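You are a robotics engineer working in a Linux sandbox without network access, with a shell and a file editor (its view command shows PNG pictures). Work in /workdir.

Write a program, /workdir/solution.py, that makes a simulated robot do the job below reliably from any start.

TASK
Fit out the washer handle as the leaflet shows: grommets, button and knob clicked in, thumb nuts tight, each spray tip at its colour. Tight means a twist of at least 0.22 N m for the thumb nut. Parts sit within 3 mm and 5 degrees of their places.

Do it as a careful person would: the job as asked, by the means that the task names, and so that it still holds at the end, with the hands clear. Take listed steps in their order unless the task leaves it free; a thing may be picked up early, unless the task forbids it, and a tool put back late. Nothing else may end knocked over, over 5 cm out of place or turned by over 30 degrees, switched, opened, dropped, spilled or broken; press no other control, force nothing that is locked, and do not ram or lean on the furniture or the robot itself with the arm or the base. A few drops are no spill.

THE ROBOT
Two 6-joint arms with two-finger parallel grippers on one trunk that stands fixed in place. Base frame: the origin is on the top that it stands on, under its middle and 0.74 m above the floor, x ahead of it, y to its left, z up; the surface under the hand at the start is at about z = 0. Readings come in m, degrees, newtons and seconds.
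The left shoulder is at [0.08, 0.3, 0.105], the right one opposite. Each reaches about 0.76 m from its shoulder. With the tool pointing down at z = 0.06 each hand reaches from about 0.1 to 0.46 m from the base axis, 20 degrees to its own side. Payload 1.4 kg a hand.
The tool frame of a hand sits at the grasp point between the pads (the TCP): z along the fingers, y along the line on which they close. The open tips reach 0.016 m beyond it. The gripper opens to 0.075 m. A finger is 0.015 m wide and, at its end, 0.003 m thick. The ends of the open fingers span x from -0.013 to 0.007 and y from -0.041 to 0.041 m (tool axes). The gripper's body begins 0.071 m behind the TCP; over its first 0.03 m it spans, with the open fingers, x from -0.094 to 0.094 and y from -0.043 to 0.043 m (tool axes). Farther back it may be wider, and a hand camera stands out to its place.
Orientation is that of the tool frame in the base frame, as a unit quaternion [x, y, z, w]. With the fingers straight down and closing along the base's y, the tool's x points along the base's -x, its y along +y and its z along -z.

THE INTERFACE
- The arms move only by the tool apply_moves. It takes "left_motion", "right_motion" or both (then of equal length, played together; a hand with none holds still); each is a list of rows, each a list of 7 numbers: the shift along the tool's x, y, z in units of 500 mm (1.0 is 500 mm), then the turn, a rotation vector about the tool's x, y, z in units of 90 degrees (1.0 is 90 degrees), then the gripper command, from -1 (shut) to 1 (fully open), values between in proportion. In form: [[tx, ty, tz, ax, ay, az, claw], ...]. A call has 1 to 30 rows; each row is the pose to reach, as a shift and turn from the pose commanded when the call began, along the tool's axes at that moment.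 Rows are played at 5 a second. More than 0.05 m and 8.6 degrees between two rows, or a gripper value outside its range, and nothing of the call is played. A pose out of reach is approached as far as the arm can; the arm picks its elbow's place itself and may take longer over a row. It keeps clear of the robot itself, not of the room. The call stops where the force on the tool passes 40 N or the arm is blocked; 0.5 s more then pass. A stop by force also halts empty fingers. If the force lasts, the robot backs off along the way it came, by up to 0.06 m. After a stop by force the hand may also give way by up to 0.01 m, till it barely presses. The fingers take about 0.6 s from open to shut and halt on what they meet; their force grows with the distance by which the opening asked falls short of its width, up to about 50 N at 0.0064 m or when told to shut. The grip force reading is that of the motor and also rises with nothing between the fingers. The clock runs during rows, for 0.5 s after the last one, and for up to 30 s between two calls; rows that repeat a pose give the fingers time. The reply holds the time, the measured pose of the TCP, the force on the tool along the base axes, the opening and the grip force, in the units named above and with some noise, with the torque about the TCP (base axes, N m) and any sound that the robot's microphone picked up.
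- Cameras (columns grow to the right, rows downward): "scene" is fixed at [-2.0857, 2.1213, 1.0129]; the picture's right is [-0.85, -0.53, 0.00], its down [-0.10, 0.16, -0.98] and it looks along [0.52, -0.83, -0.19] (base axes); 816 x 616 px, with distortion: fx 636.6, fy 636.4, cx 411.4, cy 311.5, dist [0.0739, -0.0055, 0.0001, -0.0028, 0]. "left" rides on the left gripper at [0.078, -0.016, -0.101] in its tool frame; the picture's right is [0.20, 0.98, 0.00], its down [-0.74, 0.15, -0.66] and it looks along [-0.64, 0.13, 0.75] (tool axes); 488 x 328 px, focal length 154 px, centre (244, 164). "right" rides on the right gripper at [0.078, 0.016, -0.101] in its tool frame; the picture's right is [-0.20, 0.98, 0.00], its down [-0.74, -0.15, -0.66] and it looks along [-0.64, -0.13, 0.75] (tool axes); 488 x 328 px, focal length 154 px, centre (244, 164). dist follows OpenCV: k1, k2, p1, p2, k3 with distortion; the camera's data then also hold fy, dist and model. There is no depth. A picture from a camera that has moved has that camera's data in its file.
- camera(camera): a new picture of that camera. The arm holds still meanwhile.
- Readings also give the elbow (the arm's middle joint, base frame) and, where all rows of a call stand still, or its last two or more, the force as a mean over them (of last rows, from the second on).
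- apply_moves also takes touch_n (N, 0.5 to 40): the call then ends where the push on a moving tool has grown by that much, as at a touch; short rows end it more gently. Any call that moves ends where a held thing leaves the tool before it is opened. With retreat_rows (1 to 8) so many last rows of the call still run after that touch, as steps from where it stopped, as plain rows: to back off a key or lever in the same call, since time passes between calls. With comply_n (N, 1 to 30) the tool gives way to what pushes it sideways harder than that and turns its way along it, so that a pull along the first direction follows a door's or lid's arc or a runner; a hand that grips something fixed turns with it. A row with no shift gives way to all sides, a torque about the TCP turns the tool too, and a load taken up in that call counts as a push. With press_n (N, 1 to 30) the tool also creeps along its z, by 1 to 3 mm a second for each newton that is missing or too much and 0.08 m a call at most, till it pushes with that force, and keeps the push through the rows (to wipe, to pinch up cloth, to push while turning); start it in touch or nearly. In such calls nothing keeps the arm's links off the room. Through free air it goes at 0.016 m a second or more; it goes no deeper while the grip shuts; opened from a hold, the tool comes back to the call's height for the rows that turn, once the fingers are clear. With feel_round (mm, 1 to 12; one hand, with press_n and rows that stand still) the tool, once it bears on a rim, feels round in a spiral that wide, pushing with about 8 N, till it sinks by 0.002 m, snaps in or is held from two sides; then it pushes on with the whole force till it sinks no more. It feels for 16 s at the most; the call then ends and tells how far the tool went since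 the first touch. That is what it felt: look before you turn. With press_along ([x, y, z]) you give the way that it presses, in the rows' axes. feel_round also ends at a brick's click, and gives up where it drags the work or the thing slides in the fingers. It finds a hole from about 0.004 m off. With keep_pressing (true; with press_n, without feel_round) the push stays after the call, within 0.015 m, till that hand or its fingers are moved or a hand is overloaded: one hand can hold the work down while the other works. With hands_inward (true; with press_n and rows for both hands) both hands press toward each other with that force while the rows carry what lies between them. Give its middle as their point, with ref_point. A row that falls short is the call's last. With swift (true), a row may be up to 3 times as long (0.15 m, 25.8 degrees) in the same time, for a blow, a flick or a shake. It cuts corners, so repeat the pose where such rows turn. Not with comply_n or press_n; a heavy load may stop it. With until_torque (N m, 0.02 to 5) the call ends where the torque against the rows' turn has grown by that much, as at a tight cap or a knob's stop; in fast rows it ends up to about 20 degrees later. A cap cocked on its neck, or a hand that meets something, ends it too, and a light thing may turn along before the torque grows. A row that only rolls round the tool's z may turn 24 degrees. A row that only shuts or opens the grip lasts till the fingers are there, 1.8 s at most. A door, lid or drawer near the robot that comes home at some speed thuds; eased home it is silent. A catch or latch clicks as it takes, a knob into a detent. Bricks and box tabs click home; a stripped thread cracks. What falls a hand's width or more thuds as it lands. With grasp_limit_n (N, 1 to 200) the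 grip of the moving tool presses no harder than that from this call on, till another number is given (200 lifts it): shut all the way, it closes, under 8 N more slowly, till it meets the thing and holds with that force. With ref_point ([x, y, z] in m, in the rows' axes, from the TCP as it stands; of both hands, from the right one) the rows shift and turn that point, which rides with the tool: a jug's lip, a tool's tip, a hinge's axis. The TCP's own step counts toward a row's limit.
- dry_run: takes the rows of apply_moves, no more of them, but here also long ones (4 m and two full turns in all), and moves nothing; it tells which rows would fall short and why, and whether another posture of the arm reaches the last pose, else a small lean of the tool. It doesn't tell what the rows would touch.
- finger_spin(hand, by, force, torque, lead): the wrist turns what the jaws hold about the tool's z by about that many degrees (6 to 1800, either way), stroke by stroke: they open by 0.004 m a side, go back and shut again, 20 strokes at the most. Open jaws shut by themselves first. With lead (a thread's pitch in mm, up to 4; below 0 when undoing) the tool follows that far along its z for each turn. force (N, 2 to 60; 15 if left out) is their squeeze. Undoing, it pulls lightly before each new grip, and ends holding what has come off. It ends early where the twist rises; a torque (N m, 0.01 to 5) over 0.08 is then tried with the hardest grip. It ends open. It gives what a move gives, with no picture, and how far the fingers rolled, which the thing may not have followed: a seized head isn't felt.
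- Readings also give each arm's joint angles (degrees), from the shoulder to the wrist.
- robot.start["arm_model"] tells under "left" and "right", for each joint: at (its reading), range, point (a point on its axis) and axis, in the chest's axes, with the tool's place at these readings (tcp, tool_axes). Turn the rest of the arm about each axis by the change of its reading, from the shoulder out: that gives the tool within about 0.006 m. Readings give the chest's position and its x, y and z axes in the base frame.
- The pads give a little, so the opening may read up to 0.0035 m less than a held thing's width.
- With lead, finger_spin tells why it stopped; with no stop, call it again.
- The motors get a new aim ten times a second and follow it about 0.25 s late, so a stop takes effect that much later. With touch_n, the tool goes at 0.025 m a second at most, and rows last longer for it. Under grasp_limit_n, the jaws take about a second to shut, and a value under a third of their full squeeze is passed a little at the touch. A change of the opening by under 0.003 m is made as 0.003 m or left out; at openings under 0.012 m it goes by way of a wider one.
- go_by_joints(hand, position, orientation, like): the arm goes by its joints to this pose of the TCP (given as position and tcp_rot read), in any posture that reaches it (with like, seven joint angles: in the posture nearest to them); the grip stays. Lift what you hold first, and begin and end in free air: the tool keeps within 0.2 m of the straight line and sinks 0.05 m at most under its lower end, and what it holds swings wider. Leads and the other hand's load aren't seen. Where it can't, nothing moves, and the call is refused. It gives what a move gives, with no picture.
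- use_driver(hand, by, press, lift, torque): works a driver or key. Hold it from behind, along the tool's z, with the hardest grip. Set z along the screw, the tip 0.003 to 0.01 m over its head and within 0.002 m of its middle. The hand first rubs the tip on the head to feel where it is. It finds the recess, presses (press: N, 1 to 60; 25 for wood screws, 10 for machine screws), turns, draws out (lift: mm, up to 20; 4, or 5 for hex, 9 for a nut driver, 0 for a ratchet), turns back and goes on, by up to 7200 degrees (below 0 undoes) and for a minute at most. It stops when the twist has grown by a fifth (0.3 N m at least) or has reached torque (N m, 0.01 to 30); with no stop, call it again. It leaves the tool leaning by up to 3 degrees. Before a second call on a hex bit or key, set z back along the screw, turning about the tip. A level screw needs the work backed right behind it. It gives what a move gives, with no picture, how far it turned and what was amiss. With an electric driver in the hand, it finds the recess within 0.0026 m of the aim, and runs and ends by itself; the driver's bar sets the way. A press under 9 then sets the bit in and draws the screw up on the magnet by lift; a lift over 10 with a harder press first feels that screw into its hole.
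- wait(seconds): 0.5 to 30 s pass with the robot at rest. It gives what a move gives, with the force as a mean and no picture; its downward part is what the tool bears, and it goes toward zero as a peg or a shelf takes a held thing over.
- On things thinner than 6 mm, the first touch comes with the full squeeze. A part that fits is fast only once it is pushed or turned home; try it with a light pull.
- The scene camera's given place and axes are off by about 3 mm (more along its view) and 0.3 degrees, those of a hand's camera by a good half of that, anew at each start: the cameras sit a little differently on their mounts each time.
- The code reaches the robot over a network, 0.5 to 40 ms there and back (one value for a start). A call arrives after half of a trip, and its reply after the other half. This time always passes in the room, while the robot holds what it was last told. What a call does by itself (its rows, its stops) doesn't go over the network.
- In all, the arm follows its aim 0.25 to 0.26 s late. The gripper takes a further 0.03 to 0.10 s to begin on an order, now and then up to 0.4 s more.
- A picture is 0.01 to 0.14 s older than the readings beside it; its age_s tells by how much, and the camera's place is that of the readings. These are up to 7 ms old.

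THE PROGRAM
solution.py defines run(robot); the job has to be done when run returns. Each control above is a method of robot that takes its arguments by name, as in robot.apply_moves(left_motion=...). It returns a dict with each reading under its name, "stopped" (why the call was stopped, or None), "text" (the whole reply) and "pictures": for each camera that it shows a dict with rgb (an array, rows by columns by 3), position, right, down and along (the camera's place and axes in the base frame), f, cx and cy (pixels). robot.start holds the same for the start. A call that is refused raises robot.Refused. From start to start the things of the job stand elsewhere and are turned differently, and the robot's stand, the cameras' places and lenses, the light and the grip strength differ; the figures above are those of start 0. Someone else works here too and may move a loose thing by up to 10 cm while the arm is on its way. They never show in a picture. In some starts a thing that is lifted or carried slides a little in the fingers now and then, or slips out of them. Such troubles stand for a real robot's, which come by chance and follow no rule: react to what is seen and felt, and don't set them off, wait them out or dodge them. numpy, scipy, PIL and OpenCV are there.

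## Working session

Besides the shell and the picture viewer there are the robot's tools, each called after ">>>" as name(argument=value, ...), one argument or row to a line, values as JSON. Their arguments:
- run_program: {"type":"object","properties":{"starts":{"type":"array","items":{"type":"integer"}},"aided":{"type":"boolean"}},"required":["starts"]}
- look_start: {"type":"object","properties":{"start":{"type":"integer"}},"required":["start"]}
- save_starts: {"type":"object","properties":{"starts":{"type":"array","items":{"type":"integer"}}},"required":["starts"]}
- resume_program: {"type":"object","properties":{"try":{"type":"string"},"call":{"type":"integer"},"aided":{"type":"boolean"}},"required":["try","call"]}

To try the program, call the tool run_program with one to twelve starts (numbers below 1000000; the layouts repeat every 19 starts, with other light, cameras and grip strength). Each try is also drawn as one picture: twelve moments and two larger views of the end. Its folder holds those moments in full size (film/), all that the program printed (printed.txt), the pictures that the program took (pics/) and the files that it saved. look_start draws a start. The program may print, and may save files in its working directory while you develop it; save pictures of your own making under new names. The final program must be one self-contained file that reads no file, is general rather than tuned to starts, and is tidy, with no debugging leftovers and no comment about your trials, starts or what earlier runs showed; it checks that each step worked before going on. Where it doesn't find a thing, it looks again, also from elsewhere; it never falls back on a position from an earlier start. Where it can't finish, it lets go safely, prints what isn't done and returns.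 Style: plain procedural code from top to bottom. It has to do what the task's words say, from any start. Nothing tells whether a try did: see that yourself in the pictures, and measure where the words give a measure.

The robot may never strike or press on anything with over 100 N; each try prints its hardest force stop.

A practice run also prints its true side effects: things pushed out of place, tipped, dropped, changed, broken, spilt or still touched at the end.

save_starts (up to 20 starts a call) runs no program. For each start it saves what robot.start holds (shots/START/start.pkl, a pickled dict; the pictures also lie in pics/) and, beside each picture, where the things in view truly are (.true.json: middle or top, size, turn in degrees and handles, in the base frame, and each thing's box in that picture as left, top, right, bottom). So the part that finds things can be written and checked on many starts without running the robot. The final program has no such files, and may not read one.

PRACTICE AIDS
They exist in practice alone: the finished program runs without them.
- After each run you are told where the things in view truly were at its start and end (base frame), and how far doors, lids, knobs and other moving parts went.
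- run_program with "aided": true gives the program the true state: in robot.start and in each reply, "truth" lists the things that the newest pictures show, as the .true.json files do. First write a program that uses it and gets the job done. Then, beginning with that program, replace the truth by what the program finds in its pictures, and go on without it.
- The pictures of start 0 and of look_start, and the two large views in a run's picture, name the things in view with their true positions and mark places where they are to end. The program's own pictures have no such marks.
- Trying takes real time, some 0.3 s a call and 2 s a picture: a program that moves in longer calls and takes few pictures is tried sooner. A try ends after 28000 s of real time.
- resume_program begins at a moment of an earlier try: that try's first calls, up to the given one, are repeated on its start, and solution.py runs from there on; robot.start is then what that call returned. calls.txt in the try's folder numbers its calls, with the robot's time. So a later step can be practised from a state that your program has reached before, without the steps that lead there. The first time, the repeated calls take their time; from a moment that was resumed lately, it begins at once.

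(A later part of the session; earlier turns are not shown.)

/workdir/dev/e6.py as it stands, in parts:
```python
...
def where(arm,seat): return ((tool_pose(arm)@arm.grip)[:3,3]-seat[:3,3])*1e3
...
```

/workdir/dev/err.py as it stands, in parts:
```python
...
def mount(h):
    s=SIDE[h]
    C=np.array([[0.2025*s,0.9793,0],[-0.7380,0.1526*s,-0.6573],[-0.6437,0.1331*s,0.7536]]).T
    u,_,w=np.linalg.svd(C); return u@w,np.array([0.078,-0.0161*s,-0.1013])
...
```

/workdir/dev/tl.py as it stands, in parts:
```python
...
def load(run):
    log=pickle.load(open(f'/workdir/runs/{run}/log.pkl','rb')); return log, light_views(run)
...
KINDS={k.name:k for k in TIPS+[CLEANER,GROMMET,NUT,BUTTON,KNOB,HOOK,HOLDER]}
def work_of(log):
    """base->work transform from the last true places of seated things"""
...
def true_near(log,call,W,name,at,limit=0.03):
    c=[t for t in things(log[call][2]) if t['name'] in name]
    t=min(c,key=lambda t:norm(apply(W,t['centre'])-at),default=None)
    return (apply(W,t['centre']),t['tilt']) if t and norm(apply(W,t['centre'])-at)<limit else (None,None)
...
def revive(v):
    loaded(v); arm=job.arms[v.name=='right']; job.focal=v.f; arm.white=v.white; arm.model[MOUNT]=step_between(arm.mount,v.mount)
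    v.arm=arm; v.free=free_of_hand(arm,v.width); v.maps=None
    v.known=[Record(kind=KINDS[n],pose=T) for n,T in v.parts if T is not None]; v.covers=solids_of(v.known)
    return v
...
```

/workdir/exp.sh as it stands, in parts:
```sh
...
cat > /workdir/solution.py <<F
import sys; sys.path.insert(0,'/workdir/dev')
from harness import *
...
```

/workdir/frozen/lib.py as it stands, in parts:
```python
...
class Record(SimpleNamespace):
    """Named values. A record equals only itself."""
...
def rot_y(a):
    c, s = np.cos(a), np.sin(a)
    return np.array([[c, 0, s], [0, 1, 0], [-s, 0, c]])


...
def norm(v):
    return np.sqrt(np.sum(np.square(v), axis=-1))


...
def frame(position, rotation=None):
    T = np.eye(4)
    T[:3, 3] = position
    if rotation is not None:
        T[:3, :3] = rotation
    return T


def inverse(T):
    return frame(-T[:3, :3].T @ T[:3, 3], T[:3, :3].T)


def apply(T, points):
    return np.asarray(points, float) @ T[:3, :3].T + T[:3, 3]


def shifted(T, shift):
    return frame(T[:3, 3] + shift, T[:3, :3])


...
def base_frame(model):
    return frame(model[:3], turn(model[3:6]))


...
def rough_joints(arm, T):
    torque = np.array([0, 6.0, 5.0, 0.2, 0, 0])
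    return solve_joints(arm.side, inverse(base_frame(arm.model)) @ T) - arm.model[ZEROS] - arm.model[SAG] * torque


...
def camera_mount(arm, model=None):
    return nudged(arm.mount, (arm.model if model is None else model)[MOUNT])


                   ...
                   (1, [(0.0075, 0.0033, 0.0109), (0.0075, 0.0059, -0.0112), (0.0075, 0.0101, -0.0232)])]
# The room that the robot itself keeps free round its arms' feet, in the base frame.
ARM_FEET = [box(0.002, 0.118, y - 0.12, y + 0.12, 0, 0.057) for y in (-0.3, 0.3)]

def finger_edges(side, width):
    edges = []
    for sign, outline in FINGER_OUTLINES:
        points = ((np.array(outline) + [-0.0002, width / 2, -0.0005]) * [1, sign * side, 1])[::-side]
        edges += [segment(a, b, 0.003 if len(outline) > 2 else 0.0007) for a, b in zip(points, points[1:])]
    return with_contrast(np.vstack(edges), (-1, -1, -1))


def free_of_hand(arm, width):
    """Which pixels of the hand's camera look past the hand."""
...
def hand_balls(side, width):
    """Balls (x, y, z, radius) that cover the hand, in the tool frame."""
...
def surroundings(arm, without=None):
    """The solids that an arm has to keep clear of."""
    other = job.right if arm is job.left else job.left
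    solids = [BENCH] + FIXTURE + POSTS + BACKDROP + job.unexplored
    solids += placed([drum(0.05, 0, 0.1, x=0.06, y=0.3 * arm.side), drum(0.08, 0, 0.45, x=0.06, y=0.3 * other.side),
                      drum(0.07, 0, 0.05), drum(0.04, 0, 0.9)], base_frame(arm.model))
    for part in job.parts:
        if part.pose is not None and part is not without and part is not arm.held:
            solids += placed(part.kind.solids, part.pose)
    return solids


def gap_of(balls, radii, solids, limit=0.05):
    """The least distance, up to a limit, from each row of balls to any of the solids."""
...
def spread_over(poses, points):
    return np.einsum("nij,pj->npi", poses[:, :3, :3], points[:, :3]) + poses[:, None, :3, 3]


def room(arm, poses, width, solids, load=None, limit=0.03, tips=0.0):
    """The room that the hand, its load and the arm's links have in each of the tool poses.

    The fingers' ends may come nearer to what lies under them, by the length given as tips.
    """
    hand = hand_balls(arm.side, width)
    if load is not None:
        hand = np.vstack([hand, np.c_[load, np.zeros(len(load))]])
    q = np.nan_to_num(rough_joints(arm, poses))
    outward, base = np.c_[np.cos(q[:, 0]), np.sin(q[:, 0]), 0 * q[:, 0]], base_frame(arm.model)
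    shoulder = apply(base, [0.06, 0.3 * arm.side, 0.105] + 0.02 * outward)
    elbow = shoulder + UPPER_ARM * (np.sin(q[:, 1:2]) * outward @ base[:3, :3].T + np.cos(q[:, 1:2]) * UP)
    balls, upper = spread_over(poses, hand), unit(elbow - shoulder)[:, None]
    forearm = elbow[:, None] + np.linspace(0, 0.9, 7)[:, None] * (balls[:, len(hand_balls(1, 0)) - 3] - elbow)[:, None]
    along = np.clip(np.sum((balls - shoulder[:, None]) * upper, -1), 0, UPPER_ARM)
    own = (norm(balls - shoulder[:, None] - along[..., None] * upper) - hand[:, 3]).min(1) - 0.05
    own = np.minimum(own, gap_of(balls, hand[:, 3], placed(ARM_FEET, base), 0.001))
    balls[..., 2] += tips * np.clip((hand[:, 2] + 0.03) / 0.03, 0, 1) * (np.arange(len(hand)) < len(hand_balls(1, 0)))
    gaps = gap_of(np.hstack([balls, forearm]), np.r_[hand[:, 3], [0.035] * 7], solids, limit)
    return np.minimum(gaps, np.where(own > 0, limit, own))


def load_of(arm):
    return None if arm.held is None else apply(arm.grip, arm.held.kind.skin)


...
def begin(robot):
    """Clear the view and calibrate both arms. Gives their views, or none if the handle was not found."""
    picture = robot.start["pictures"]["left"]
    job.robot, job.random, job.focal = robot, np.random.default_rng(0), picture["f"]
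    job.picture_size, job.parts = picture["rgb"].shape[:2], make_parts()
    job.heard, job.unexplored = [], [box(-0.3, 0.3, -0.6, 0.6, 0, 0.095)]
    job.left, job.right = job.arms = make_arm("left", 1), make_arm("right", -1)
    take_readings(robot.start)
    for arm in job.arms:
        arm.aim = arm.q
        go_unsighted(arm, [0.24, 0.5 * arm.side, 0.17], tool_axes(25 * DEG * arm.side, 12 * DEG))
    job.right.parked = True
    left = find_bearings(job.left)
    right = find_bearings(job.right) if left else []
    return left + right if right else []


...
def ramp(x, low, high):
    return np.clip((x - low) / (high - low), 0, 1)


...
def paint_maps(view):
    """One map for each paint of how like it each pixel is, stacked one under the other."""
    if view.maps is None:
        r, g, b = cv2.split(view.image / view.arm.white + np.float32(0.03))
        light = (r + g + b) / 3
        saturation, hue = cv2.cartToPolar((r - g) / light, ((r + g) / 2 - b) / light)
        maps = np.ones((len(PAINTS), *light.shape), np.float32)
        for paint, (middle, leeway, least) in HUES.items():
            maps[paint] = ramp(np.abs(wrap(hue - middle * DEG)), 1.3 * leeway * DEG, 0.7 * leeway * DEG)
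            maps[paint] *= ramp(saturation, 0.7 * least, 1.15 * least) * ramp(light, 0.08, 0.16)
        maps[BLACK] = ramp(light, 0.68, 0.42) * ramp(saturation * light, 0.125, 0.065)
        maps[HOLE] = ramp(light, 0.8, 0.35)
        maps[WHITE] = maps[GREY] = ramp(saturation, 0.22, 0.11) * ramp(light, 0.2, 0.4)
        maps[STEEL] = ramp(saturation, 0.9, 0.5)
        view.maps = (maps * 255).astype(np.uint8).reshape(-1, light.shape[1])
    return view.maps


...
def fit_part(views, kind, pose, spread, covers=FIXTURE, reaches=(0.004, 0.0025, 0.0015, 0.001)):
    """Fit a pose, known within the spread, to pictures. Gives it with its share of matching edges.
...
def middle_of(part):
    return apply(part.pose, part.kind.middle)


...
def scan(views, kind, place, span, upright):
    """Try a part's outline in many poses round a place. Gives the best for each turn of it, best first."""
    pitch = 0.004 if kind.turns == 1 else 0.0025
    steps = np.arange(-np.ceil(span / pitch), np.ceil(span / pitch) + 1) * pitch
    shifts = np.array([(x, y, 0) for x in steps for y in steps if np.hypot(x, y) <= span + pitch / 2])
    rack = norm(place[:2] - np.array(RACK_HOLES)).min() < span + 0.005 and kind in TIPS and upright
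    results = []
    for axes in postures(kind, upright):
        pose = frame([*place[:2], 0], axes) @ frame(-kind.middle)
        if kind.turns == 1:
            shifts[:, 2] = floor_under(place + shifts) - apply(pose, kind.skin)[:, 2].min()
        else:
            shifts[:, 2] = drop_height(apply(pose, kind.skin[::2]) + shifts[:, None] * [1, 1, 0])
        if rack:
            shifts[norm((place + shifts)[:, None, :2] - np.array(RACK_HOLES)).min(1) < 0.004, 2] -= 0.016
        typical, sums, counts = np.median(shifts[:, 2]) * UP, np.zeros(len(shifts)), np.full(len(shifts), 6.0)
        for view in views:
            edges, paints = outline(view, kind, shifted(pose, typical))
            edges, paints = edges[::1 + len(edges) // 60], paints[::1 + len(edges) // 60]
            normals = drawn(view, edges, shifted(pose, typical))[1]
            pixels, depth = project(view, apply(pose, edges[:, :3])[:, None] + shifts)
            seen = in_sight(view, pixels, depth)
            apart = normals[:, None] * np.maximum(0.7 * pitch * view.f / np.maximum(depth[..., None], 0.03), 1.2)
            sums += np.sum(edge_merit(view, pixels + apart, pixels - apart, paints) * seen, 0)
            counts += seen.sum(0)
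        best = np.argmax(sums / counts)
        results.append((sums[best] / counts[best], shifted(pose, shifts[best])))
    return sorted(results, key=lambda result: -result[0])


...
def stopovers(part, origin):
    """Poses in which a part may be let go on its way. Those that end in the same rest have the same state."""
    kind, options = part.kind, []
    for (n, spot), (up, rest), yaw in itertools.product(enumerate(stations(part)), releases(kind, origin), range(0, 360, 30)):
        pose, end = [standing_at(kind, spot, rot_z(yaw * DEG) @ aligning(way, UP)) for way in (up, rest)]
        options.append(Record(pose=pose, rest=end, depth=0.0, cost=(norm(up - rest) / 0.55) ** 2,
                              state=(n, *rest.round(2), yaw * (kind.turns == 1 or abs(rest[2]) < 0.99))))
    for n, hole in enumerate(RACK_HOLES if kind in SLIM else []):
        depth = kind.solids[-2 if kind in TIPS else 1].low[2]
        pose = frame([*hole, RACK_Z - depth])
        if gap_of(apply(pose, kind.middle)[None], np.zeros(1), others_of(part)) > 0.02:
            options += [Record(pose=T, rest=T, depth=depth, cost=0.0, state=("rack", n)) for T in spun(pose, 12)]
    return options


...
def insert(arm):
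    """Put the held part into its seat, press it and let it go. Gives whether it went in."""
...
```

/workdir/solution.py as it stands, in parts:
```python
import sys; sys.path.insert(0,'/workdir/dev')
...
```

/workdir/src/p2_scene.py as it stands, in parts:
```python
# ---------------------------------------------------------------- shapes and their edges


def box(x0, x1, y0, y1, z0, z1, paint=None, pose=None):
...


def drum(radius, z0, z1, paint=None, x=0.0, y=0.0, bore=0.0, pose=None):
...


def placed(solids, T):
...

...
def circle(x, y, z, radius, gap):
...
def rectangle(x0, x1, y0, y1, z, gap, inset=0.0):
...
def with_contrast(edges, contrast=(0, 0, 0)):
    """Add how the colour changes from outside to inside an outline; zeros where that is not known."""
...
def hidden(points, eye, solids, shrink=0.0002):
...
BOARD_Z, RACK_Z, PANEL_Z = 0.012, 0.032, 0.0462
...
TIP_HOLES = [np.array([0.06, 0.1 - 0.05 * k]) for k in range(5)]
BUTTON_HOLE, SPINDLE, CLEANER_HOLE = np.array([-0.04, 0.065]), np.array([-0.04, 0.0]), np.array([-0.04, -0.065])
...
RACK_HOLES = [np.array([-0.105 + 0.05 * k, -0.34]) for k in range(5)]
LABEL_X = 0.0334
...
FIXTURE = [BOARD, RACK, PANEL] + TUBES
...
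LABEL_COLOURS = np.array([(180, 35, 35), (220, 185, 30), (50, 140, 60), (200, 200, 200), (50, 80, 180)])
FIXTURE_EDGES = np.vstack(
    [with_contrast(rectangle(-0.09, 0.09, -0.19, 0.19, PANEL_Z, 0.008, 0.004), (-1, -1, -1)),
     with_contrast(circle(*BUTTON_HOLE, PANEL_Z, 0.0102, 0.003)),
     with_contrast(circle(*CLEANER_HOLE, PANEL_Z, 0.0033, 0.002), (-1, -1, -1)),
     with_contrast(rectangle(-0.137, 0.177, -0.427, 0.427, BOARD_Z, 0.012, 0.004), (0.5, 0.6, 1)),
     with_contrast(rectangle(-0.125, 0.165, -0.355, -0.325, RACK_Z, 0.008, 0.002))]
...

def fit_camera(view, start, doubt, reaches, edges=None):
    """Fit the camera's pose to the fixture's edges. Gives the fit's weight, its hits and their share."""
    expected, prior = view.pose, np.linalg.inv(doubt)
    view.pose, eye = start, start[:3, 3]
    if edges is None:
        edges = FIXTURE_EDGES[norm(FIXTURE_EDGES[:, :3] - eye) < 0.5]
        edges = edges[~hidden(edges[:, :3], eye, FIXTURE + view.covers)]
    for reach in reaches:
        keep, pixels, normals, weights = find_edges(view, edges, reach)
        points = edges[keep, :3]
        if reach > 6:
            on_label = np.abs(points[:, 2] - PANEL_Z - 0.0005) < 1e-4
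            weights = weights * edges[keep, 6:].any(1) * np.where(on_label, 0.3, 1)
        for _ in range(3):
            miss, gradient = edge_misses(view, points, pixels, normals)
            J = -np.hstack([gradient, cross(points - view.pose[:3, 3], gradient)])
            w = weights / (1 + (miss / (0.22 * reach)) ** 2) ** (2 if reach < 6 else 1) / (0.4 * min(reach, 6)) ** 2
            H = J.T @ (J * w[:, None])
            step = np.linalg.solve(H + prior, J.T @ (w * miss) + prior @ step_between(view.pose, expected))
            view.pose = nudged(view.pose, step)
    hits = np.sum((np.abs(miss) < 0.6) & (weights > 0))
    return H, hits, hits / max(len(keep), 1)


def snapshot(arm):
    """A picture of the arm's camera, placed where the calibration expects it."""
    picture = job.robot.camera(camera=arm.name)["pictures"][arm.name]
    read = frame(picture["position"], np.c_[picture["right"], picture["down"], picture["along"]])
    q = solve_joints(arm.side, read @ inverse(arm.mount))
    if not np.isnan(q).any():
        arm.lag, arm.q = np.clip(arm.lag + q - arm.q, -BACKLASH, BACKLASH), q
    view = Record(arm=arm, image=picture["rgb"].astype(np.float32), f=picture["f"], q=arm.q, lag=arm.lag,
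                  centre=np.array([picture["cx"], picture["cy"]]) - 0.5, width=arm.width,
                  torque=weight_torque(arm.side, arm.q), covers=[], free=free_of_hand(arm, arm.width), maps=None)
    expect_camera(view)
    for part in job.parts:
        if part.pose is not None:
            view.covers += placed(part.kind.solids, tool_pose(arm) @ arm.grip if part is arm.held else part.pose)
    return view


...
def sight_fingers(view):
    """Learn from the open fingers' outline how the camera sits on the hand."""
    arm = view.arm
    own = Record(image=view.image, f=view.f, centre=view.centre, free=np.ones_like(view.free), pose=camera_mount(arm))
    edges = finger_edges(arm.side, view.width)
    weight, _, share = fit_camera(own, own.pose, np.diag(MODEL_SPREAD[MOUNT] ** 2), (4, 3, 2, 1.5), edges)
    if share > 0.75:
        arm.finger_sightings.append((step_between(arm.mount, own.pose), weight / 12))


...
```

```bash
cd /workdir && python - <<'E'
import re
def sub(path, old, new, count=1):
    s=open(path).read(); assert s.count(old)>=1, (path, old[:60]); open(path,'w').write(s.replace(old,new) if count==0 else s.replace(old,new,count))
open('/workdir/dev/ed.py','w').write('''def sub(path, old, new, count=1):
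    path='/workdir/src/'+[f for f in __import__('os').listdir('/workdir/src') if f.startswith(path)][0]
    s=open(path).read(); assert s.count(old)>=1, (path, old[:70]); assert count==0 or s.count(old)==1, ('ambiguous',path,old[:70]); open(path,'w').write(s.replace(old,new))
def between(path, first, last, new):
    path='/workdir/src/'+[f for f in __import__('os').listdir('/workdir/src') if f.startswith(path)][0]
    s=open(path).read(); a=s.index(first); b=s.index(last,a+1) if last else len(s); open(path,'w').write(s[:a]+new+s[b:])
''')
import sys; sys.path.insert(0,'/workdir/dev')
from ed import *
# ---- own room in the reading frame
between('p3','# The room that the robot itself keeps','\n\ndef finger_edges','''# The room that the robot itself keeps free round an arm's foot, from the middle of that foot.
ARM_FOOT = [box(-0.045, 0.045, -0.105, 0.105, 0, 0.06), drum(0.052, 0, 0.1)]
''')
sub('p3','''    solids += placed([drum(0.05, 0, 0.1, x=0.06, y=0.3 * arm.side), drum(0.08, 0, 0.45, x=0.06, y=0.3 * other.side),
''','''    solids += placed([drum(0.04, 0, 0.1, x=0.06, y=0.3 * arm.side), drum(0.08, 0, 0.45, x=0.06, y=0.3 * other.side),
                      box(0.015, 0.105, 0.3 * other.side - 0.11, 0.3 * other.side + 0.11, 0, 0.06),
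''')
between('p3','def room(arm','\n\ndef load_of','''def own_room(arm, q, hand):
    """The room between the hand and its own arm, as the robot reckons it from the joints, and the elbow's place."""
    upper, fore, wrist = [Rotation.from_euler("ZY", np.c_[q[:, 0], q[:, 1:k].sum(1)]) for k in (2, 3, 4)]
    shoulder, upward = np.c_[0.02 * np.cos(q[:, 0]), 0.02 * np.sin(q[:, 0]), 0.105 + 0 * q[:, 0]], upper.apply(UP)
    elbow = shoulder + UPPER_ARM * upward
    poses = np.zeros((len(q), 4, 4))
    poses[:, :3, :3] = (wrist * Rotation.from_euler("XZ", q[:, 4:])).as_matrix()
    poses[:, :3, 3] = elbow + fore.apply(FOREARM) - WRIST_LINK * wrist.apply(UP)
    balls = spread_over(poses, HAND_LINK + hand[:, :3] @ FINGERS_DOWN)
    along = np.clip(np.sum((balls - shoulder[:, None]) * upward[:, None], -1), 0, UPPER_ARM)
    gaps = (norm(balls - shoulder[:, None] - along[..., None] * upward[:, None]) - hand[:, 3]).min(1) - 0.048
    return np.minimum(gaps, gap_of(balls, hand[:, 3], ARM_FOOT, 0.001)), elbow + [0.06, 0.3 * arm.side, 0]


def room(arm, poses, width, solids, load=None, limit=0.03, tips=0.0):
    """The room that the hand, its load and the arm's links have in each of the tool poses.

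    The fingers' ends may come nearer to what lies under them, by the length given as tips.
    """
    hand = hand_balls(arm.side, width)
    count = len(hand)
    if load is not None:
        hand = np.vstack([hand, np.c_[load, np.zeros(len(load))]])
    own, elbow = own_room(arm, np.nan_to_num(rough_joints(arm, poses)), hand)
    balls, elbow = spread_over(poses, hand), apply(base_frame(arm.model), elbow)
    forearm = elbow[:, None] + np.linspace(0, 0.9, 7)[:, None] * (balls[:, count - 3] - elbow)[:, None]
    balls[:, :count, 2] += tips * np.clip((hand[:count, 2] + 0.03) / 0.03, 0, 1)
    gaps = gap_of(np.hstack([balls, forearm]), np.r_[hand[:, 3], [0.035] * 7], solids, limit)
    return np.minimum(gaps, np.where(own > 0, limit, own))
''')
# ---- edges of the board apart from those of the panel
between('p2','FIXTURE_EDGES = np.vstack(','\n# ------','''PANEL_EDGES = np.vstack(
    [with_contrast(rectangle(-0.09, 0.09, -0.19, 0.19, PANEL_Z, 0.008, 0.004), (-1, -1, -1)),
     with_contrast(circle(*BUTTON_HOLE, PANEL_Z, 0.0102, 0.003)),
     with_contrast(circle(*CLEANER_HOLE, PANEL_Z, 0.0033, 0.002), (-1, -1, -1))]
    + [with_contrast(circle(*hole, PANEL_Z, 0.0095, 0.004)) for hole in TIP_HOLES]
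    + [with_contrast(rectangle(LABEL_X - 0.0079, LABEL_X + 0.0079, y - 0.0204, y + 0.0204, PANEL_Z + 0.0005,
                               0.003, 0.003), colour - 62) for (_, y), colour in zip(TIP_HOLES, LABEL_COLOURS)])
BOARD_EDGES = np.vstack(
    [with_contrast(rectangle(-0.137, 0.177, -0.427, 0.427, BOARD_Z, 0.012, 0.004), (0.5, 0.6, 1)),
     with_contrast(rectangle(-0.125, 0.165, -0.355, -0.325, RACK_Z, 0.008, 0.002))]
    + [with_contrast(circle(*hole, RACK_Z, 0.006, 0.004)) for hole in RACK_HOLES])


def board_edges():
    """The board's edges in the work frame, which moves with the handle."""
    return np.c_[apply(job.board, BOARD_EDGES[:, :3]), BOARD_EDGES[:, 3:]]


def rack_holes():
    return apply(job.board, np.c_[RACK_HOLES, [RACK_Z] * len(RACK_HOLES)])[:, :2]

''')
sub('p2','''def fit_camera(view, start, doubt, reaches, edges=None):
    """Fit the camera's pose to the fixture's edges. Gives the fit's weight, its hits and their share."""
    expected, prior = view.pose, np.linalg.inv(doubt)
    view.pose, eye = start, start[:3, 3]
    if edges is None:
        edges = FIXTURE_EDGES[norm(FIXTURE_EDGES[:, :3] - eye) < 0.5]
        edges = edges[~hidden(edges[:, :3], eye, FIXTURE + view.covers)]
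''','''def fit_camera(view, start, doubt, reaches, edges=None):
    """Fit the camera's pose to some edges, or all the fixture's. Gives the fit's weight, its hits and their share."""
    expected, prior = view.pose, np.linalg.inv(doubt)
    view.pose, eye = start, start[:3, 3]
    edges = np.vstack([PANEL_EDGES, board_edges()]) if edges is None else edges
    edges = edges[norm(edges[:, :3] - eye) < 0.5]
    edges = edges[~hidden(edges[:, :3], eye, view.covers)]
''')
sub('p2','covers=[], free=free_of_hand(arm, arm.width), maps=None)','covers=[*FIXTURE], free=free_of_hand(arm, arm.width), maps=None)')
sub('p2','''    own = Record(image=view.image, f=view.f, centre=view.centre, free=np.ones_like(view.free), pose=camera_mount(arm))
''','''    own = Record(image=view.image, f=view.f, centre=view.centre, free=np.ones_like(view.free), covers=[],
                 pose=camera_mount(arm))
''')
sub('p3','''job.heard, job.unexplored = [], [box(-0.3, 0.3, -0.6, 0.6, 0, 0.095)]
''','''job.heard, job.unexplored = [], [box(-0.3, 0.3, -0.6, 0.6, 0, 0.095)]
    job.board, job.shaken = np.eye(4), False
''')
sub('p5','norm(place[:2] - np.array(RACK_HOLES))','norm(place[:2] - rack_holes())')
sub('p5','- np.array(RACK_HOLES)).min(1)','- rack_holes()).min(1)')
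sub('p6','enumerate(RACK_HOLES if kind in SLIM else [])','enumerate(rack_holes() if kind in SLIM else [])')
# ---- glare
sub('p5','''            maps[paint] *= ramp(saturation, 0.7 * least, 1.15 * least) * ramp(light, 0.08, 0.16)
''','''            maps[paint] *= ramp(saturation * glare, 0.7 * least, 1.15 * least) * ramp(light, 0.08, 0.16)
''')
sub('p5','''        maps = np.ones((len(PAINTS), *light.shape), np.float32)
''','''        maps, glare = np.ones((len(PAINTS), *light.shape), np.float32), 1 + 1.5 * ramp(light, 0.8, 1.4)
''')
E
grep -n "rows\b" src/p2_scene.py | head -3; cat >> dev/tl.py <<'E'
job.board=np.eye(4)
E
cat > dev/th.py <<'E'
exec(open('tl.py').read())
def cases(runs,every=1):
    for run in runs:
        log,V=load(run); W=work_of(log); n=0
        for v in V:
            for tag,name,T in getattr(v,'fits',[]):
                if tag=='grip': G0=inverse(v.mount)@inverse(v.tool)@T; n=0
                if tag=='hand':
                    n+=1; k=KINDS[name]
                    if n>4: continue
                    G=v.mount@G0; p,tl=true_near(log,v.call,W,name,apply(v.tool@G,k.middle),0.0035)
                    if k is GROMMET and p is None: continue
                    yield run,v,k,G
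if __name__=='__main__':
    exec(open(sys.argv[1]).read()); out={}
    for run,v,k,G in list(cases(['019_start%d'%s for s in (11,2,4,6,17,13)]))[::int(sys.argv[2])]:
        revive(v); covers=FIXTURE+v.covers; T=v.tool@G; row=[]
        for slide,pitch in ((0,0),(0.003,0),(0.006,0),(0,15)):
            swing=frame([0,0,0.011],rot_y(pitch*DEG))@frame([0,0,-0.011])
            f=fit_held(v,k,v.tool,inverse(v.tool)@shifted(v.tool@swing@G,slide*UP),covers); e=(f.pose[:3,3]-T[:3,3])*1e3
            row+=[norm(e[:2]),abs(e[2])]
            if not slide and not pitch:
                share=f.share
                if norm(e[:2])>1.5 or abs(e[2])>2 or share<0.4: print(run[9:],v.k,k.name[:6],'%.2f'%share,e.round(1),end='; ')
        out.setdefault(k.name.split()[-1],[]).append([share]+row); v.image=v.maps=v.free=None
    print()
    for n,r in out.items(): r=np.array(r); print(n,len(r),'share %.2f'%r[:,0].mean(),'xy/z med',np.median(r[:,1:],0).round(1),'bad',(r[:,1::2]>1.5).sum(0))
E
cat > /tmp/f1.py <<'E'
CARRIED = np.r_[0.0004, 0.0004, 0.0008, [1 * DEG] * 3]
SLIPPED = np.r_[0.0004, 0.0004, 0.002, [1.5 * DEG] * 3]
def fit_held(view, kind, tool, grip, covers):
    fits = [fit_part([view], kind, tool @ grip, CARRIED, covers)]
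    moved = norm(middle_of(fits[0]) - apply(tool @ grip, kind.middle)) > 0.0015
    for pitch, slide in itertools.product((0, -14, 14), (-0.003, 0.003, -0.007)):
        if pitch == 0 and moved or max(fit.share for fit in fits) < (0.35 if pitch else 0.55):
            swing = frame([0, 0, 0.011], rot_y(pitch * DEG)) @ frame([0, 0, -0.011])
            fits.append(fit_part([view], kind, shifted(tool @ swing @ grip, slide * UP), SLIPPED * [1,1,1,*[1+abs(pitch)/7]*3], covers))
            fits[-1].rank -= (0.02 if moved else 0.12) + 0.012 * abs(pitch)
    return max(fits, key=lambda fit: fit.rank)
E
cd dev; time python th.py /tmp/f1.py 1
```

```text
11 132 yellow 0.39 [ 0.2 -0.2 -0.3]; 4 170 blue s 0.37 [-0.  -0.1 -0.2]; 6 245 green  0.35 [ 0.1 -0.   0. ]; 6 246 green  0.37 [ 0.1 -0.  -0.2]; 13 209 green  0.13 [-0.   0.  -0.3]; 
grommet 61 share 0.75 xy/z med [0.2 0.2 0.3 0.6 0.1 0.4 3.4 0.8] bad [ 0  0  0 61]
button 18 share 0.63 xy/z med [0.1 0.1 0.2 0.6 0.1 0.3 3.7 0.5] bad [ 0  0  0 17]
knob 12 share 0.82 xy/z med [0.2 0.4 0.4 1.2 0.2 0.5 2.  0.9] bad [ 0  0  0 12]
hook 18 share 0.83 xy/z med [0.1 0.1 0.6 1.2 0.5 1.  0.3 0.4] bad [0 0 0 6]
holder 20 share 0.84 xy/z med [0.3 0.4 0.7 1.2 0.3 0.4 4.2 7.5] bad [ 0  0  0 20]
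nut 24 share 0.73 xy/z med [0.  0.1 0.1 0.4 0.1 0.4 2.8 1. ] bad [ 0  0  0 24]
tip 109 share 0.64 xy/z med [0.1 0.1 0.2 0.4 0.2 0.2 6.3 1. ] bad [  0   0   0 106]
cleaner 16 share 0.68 xy/z med [0.2 0.2 0.3 0.6 0.3 0.2 7.1 1.6] bad [ 0  0  0 16]
real	0m56.650s
user	0m54.248s
sys	0m1.577s
```

```bash
cd /workdir; wc -l src/*.py; cat exp.sh
```

```text
   429 src/p1_core.py
   332 src/p2_scene.py
   347 src/p3_start.py
   124 src/p4_parts.py
   314 src/p5_find.py
   196 src/p6_plan.py
   424 src/p7_work.py
   149 src/p8_run.py
  2315 total
#!/bin/bash
# exp.sh dev/eN.py [CAP]: make solution.py run an experiment with a frozen copy of the library
rm -rf /workdir/frozen; mkdir /workdir/frozen; cat /workdir/src/p*.py > /workdir/frozen/lib.py
cat > /workdir/solution.py <<F
import sys; sys.path.insert(0,'/workdir/dev')
from harness import *
import resource
CAP=${2:-2000}
exec(compile(open('/workdir/frozen/lib.py').read(),'lib.py','exec'))
exec(compile(open('/workdir/dev/aid.py').read(),'aid.py','exec'))
exec(compile(open('/workdir/$1').read(),'$1','exec'))
def run(robot):
    r=Recorder(robot); t0=time.time()
    try: experiment(r)
    except Exception as e: print('CRASH',repr(e),[(os.path.basename(f.filename),f.lineno,f.name) for f in traceback.extract_tb(e.__traceback__)[1:]])
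    finally:
        r.dump(); pickle.dump(LIGHT,open('light_views.pkl','wb')); print('cpu',round(time.process_time()-r.cpu),'wall',round(time.time()-t0),'MB',resource.getrusage(0).ru_maxrss>>10)
F
```

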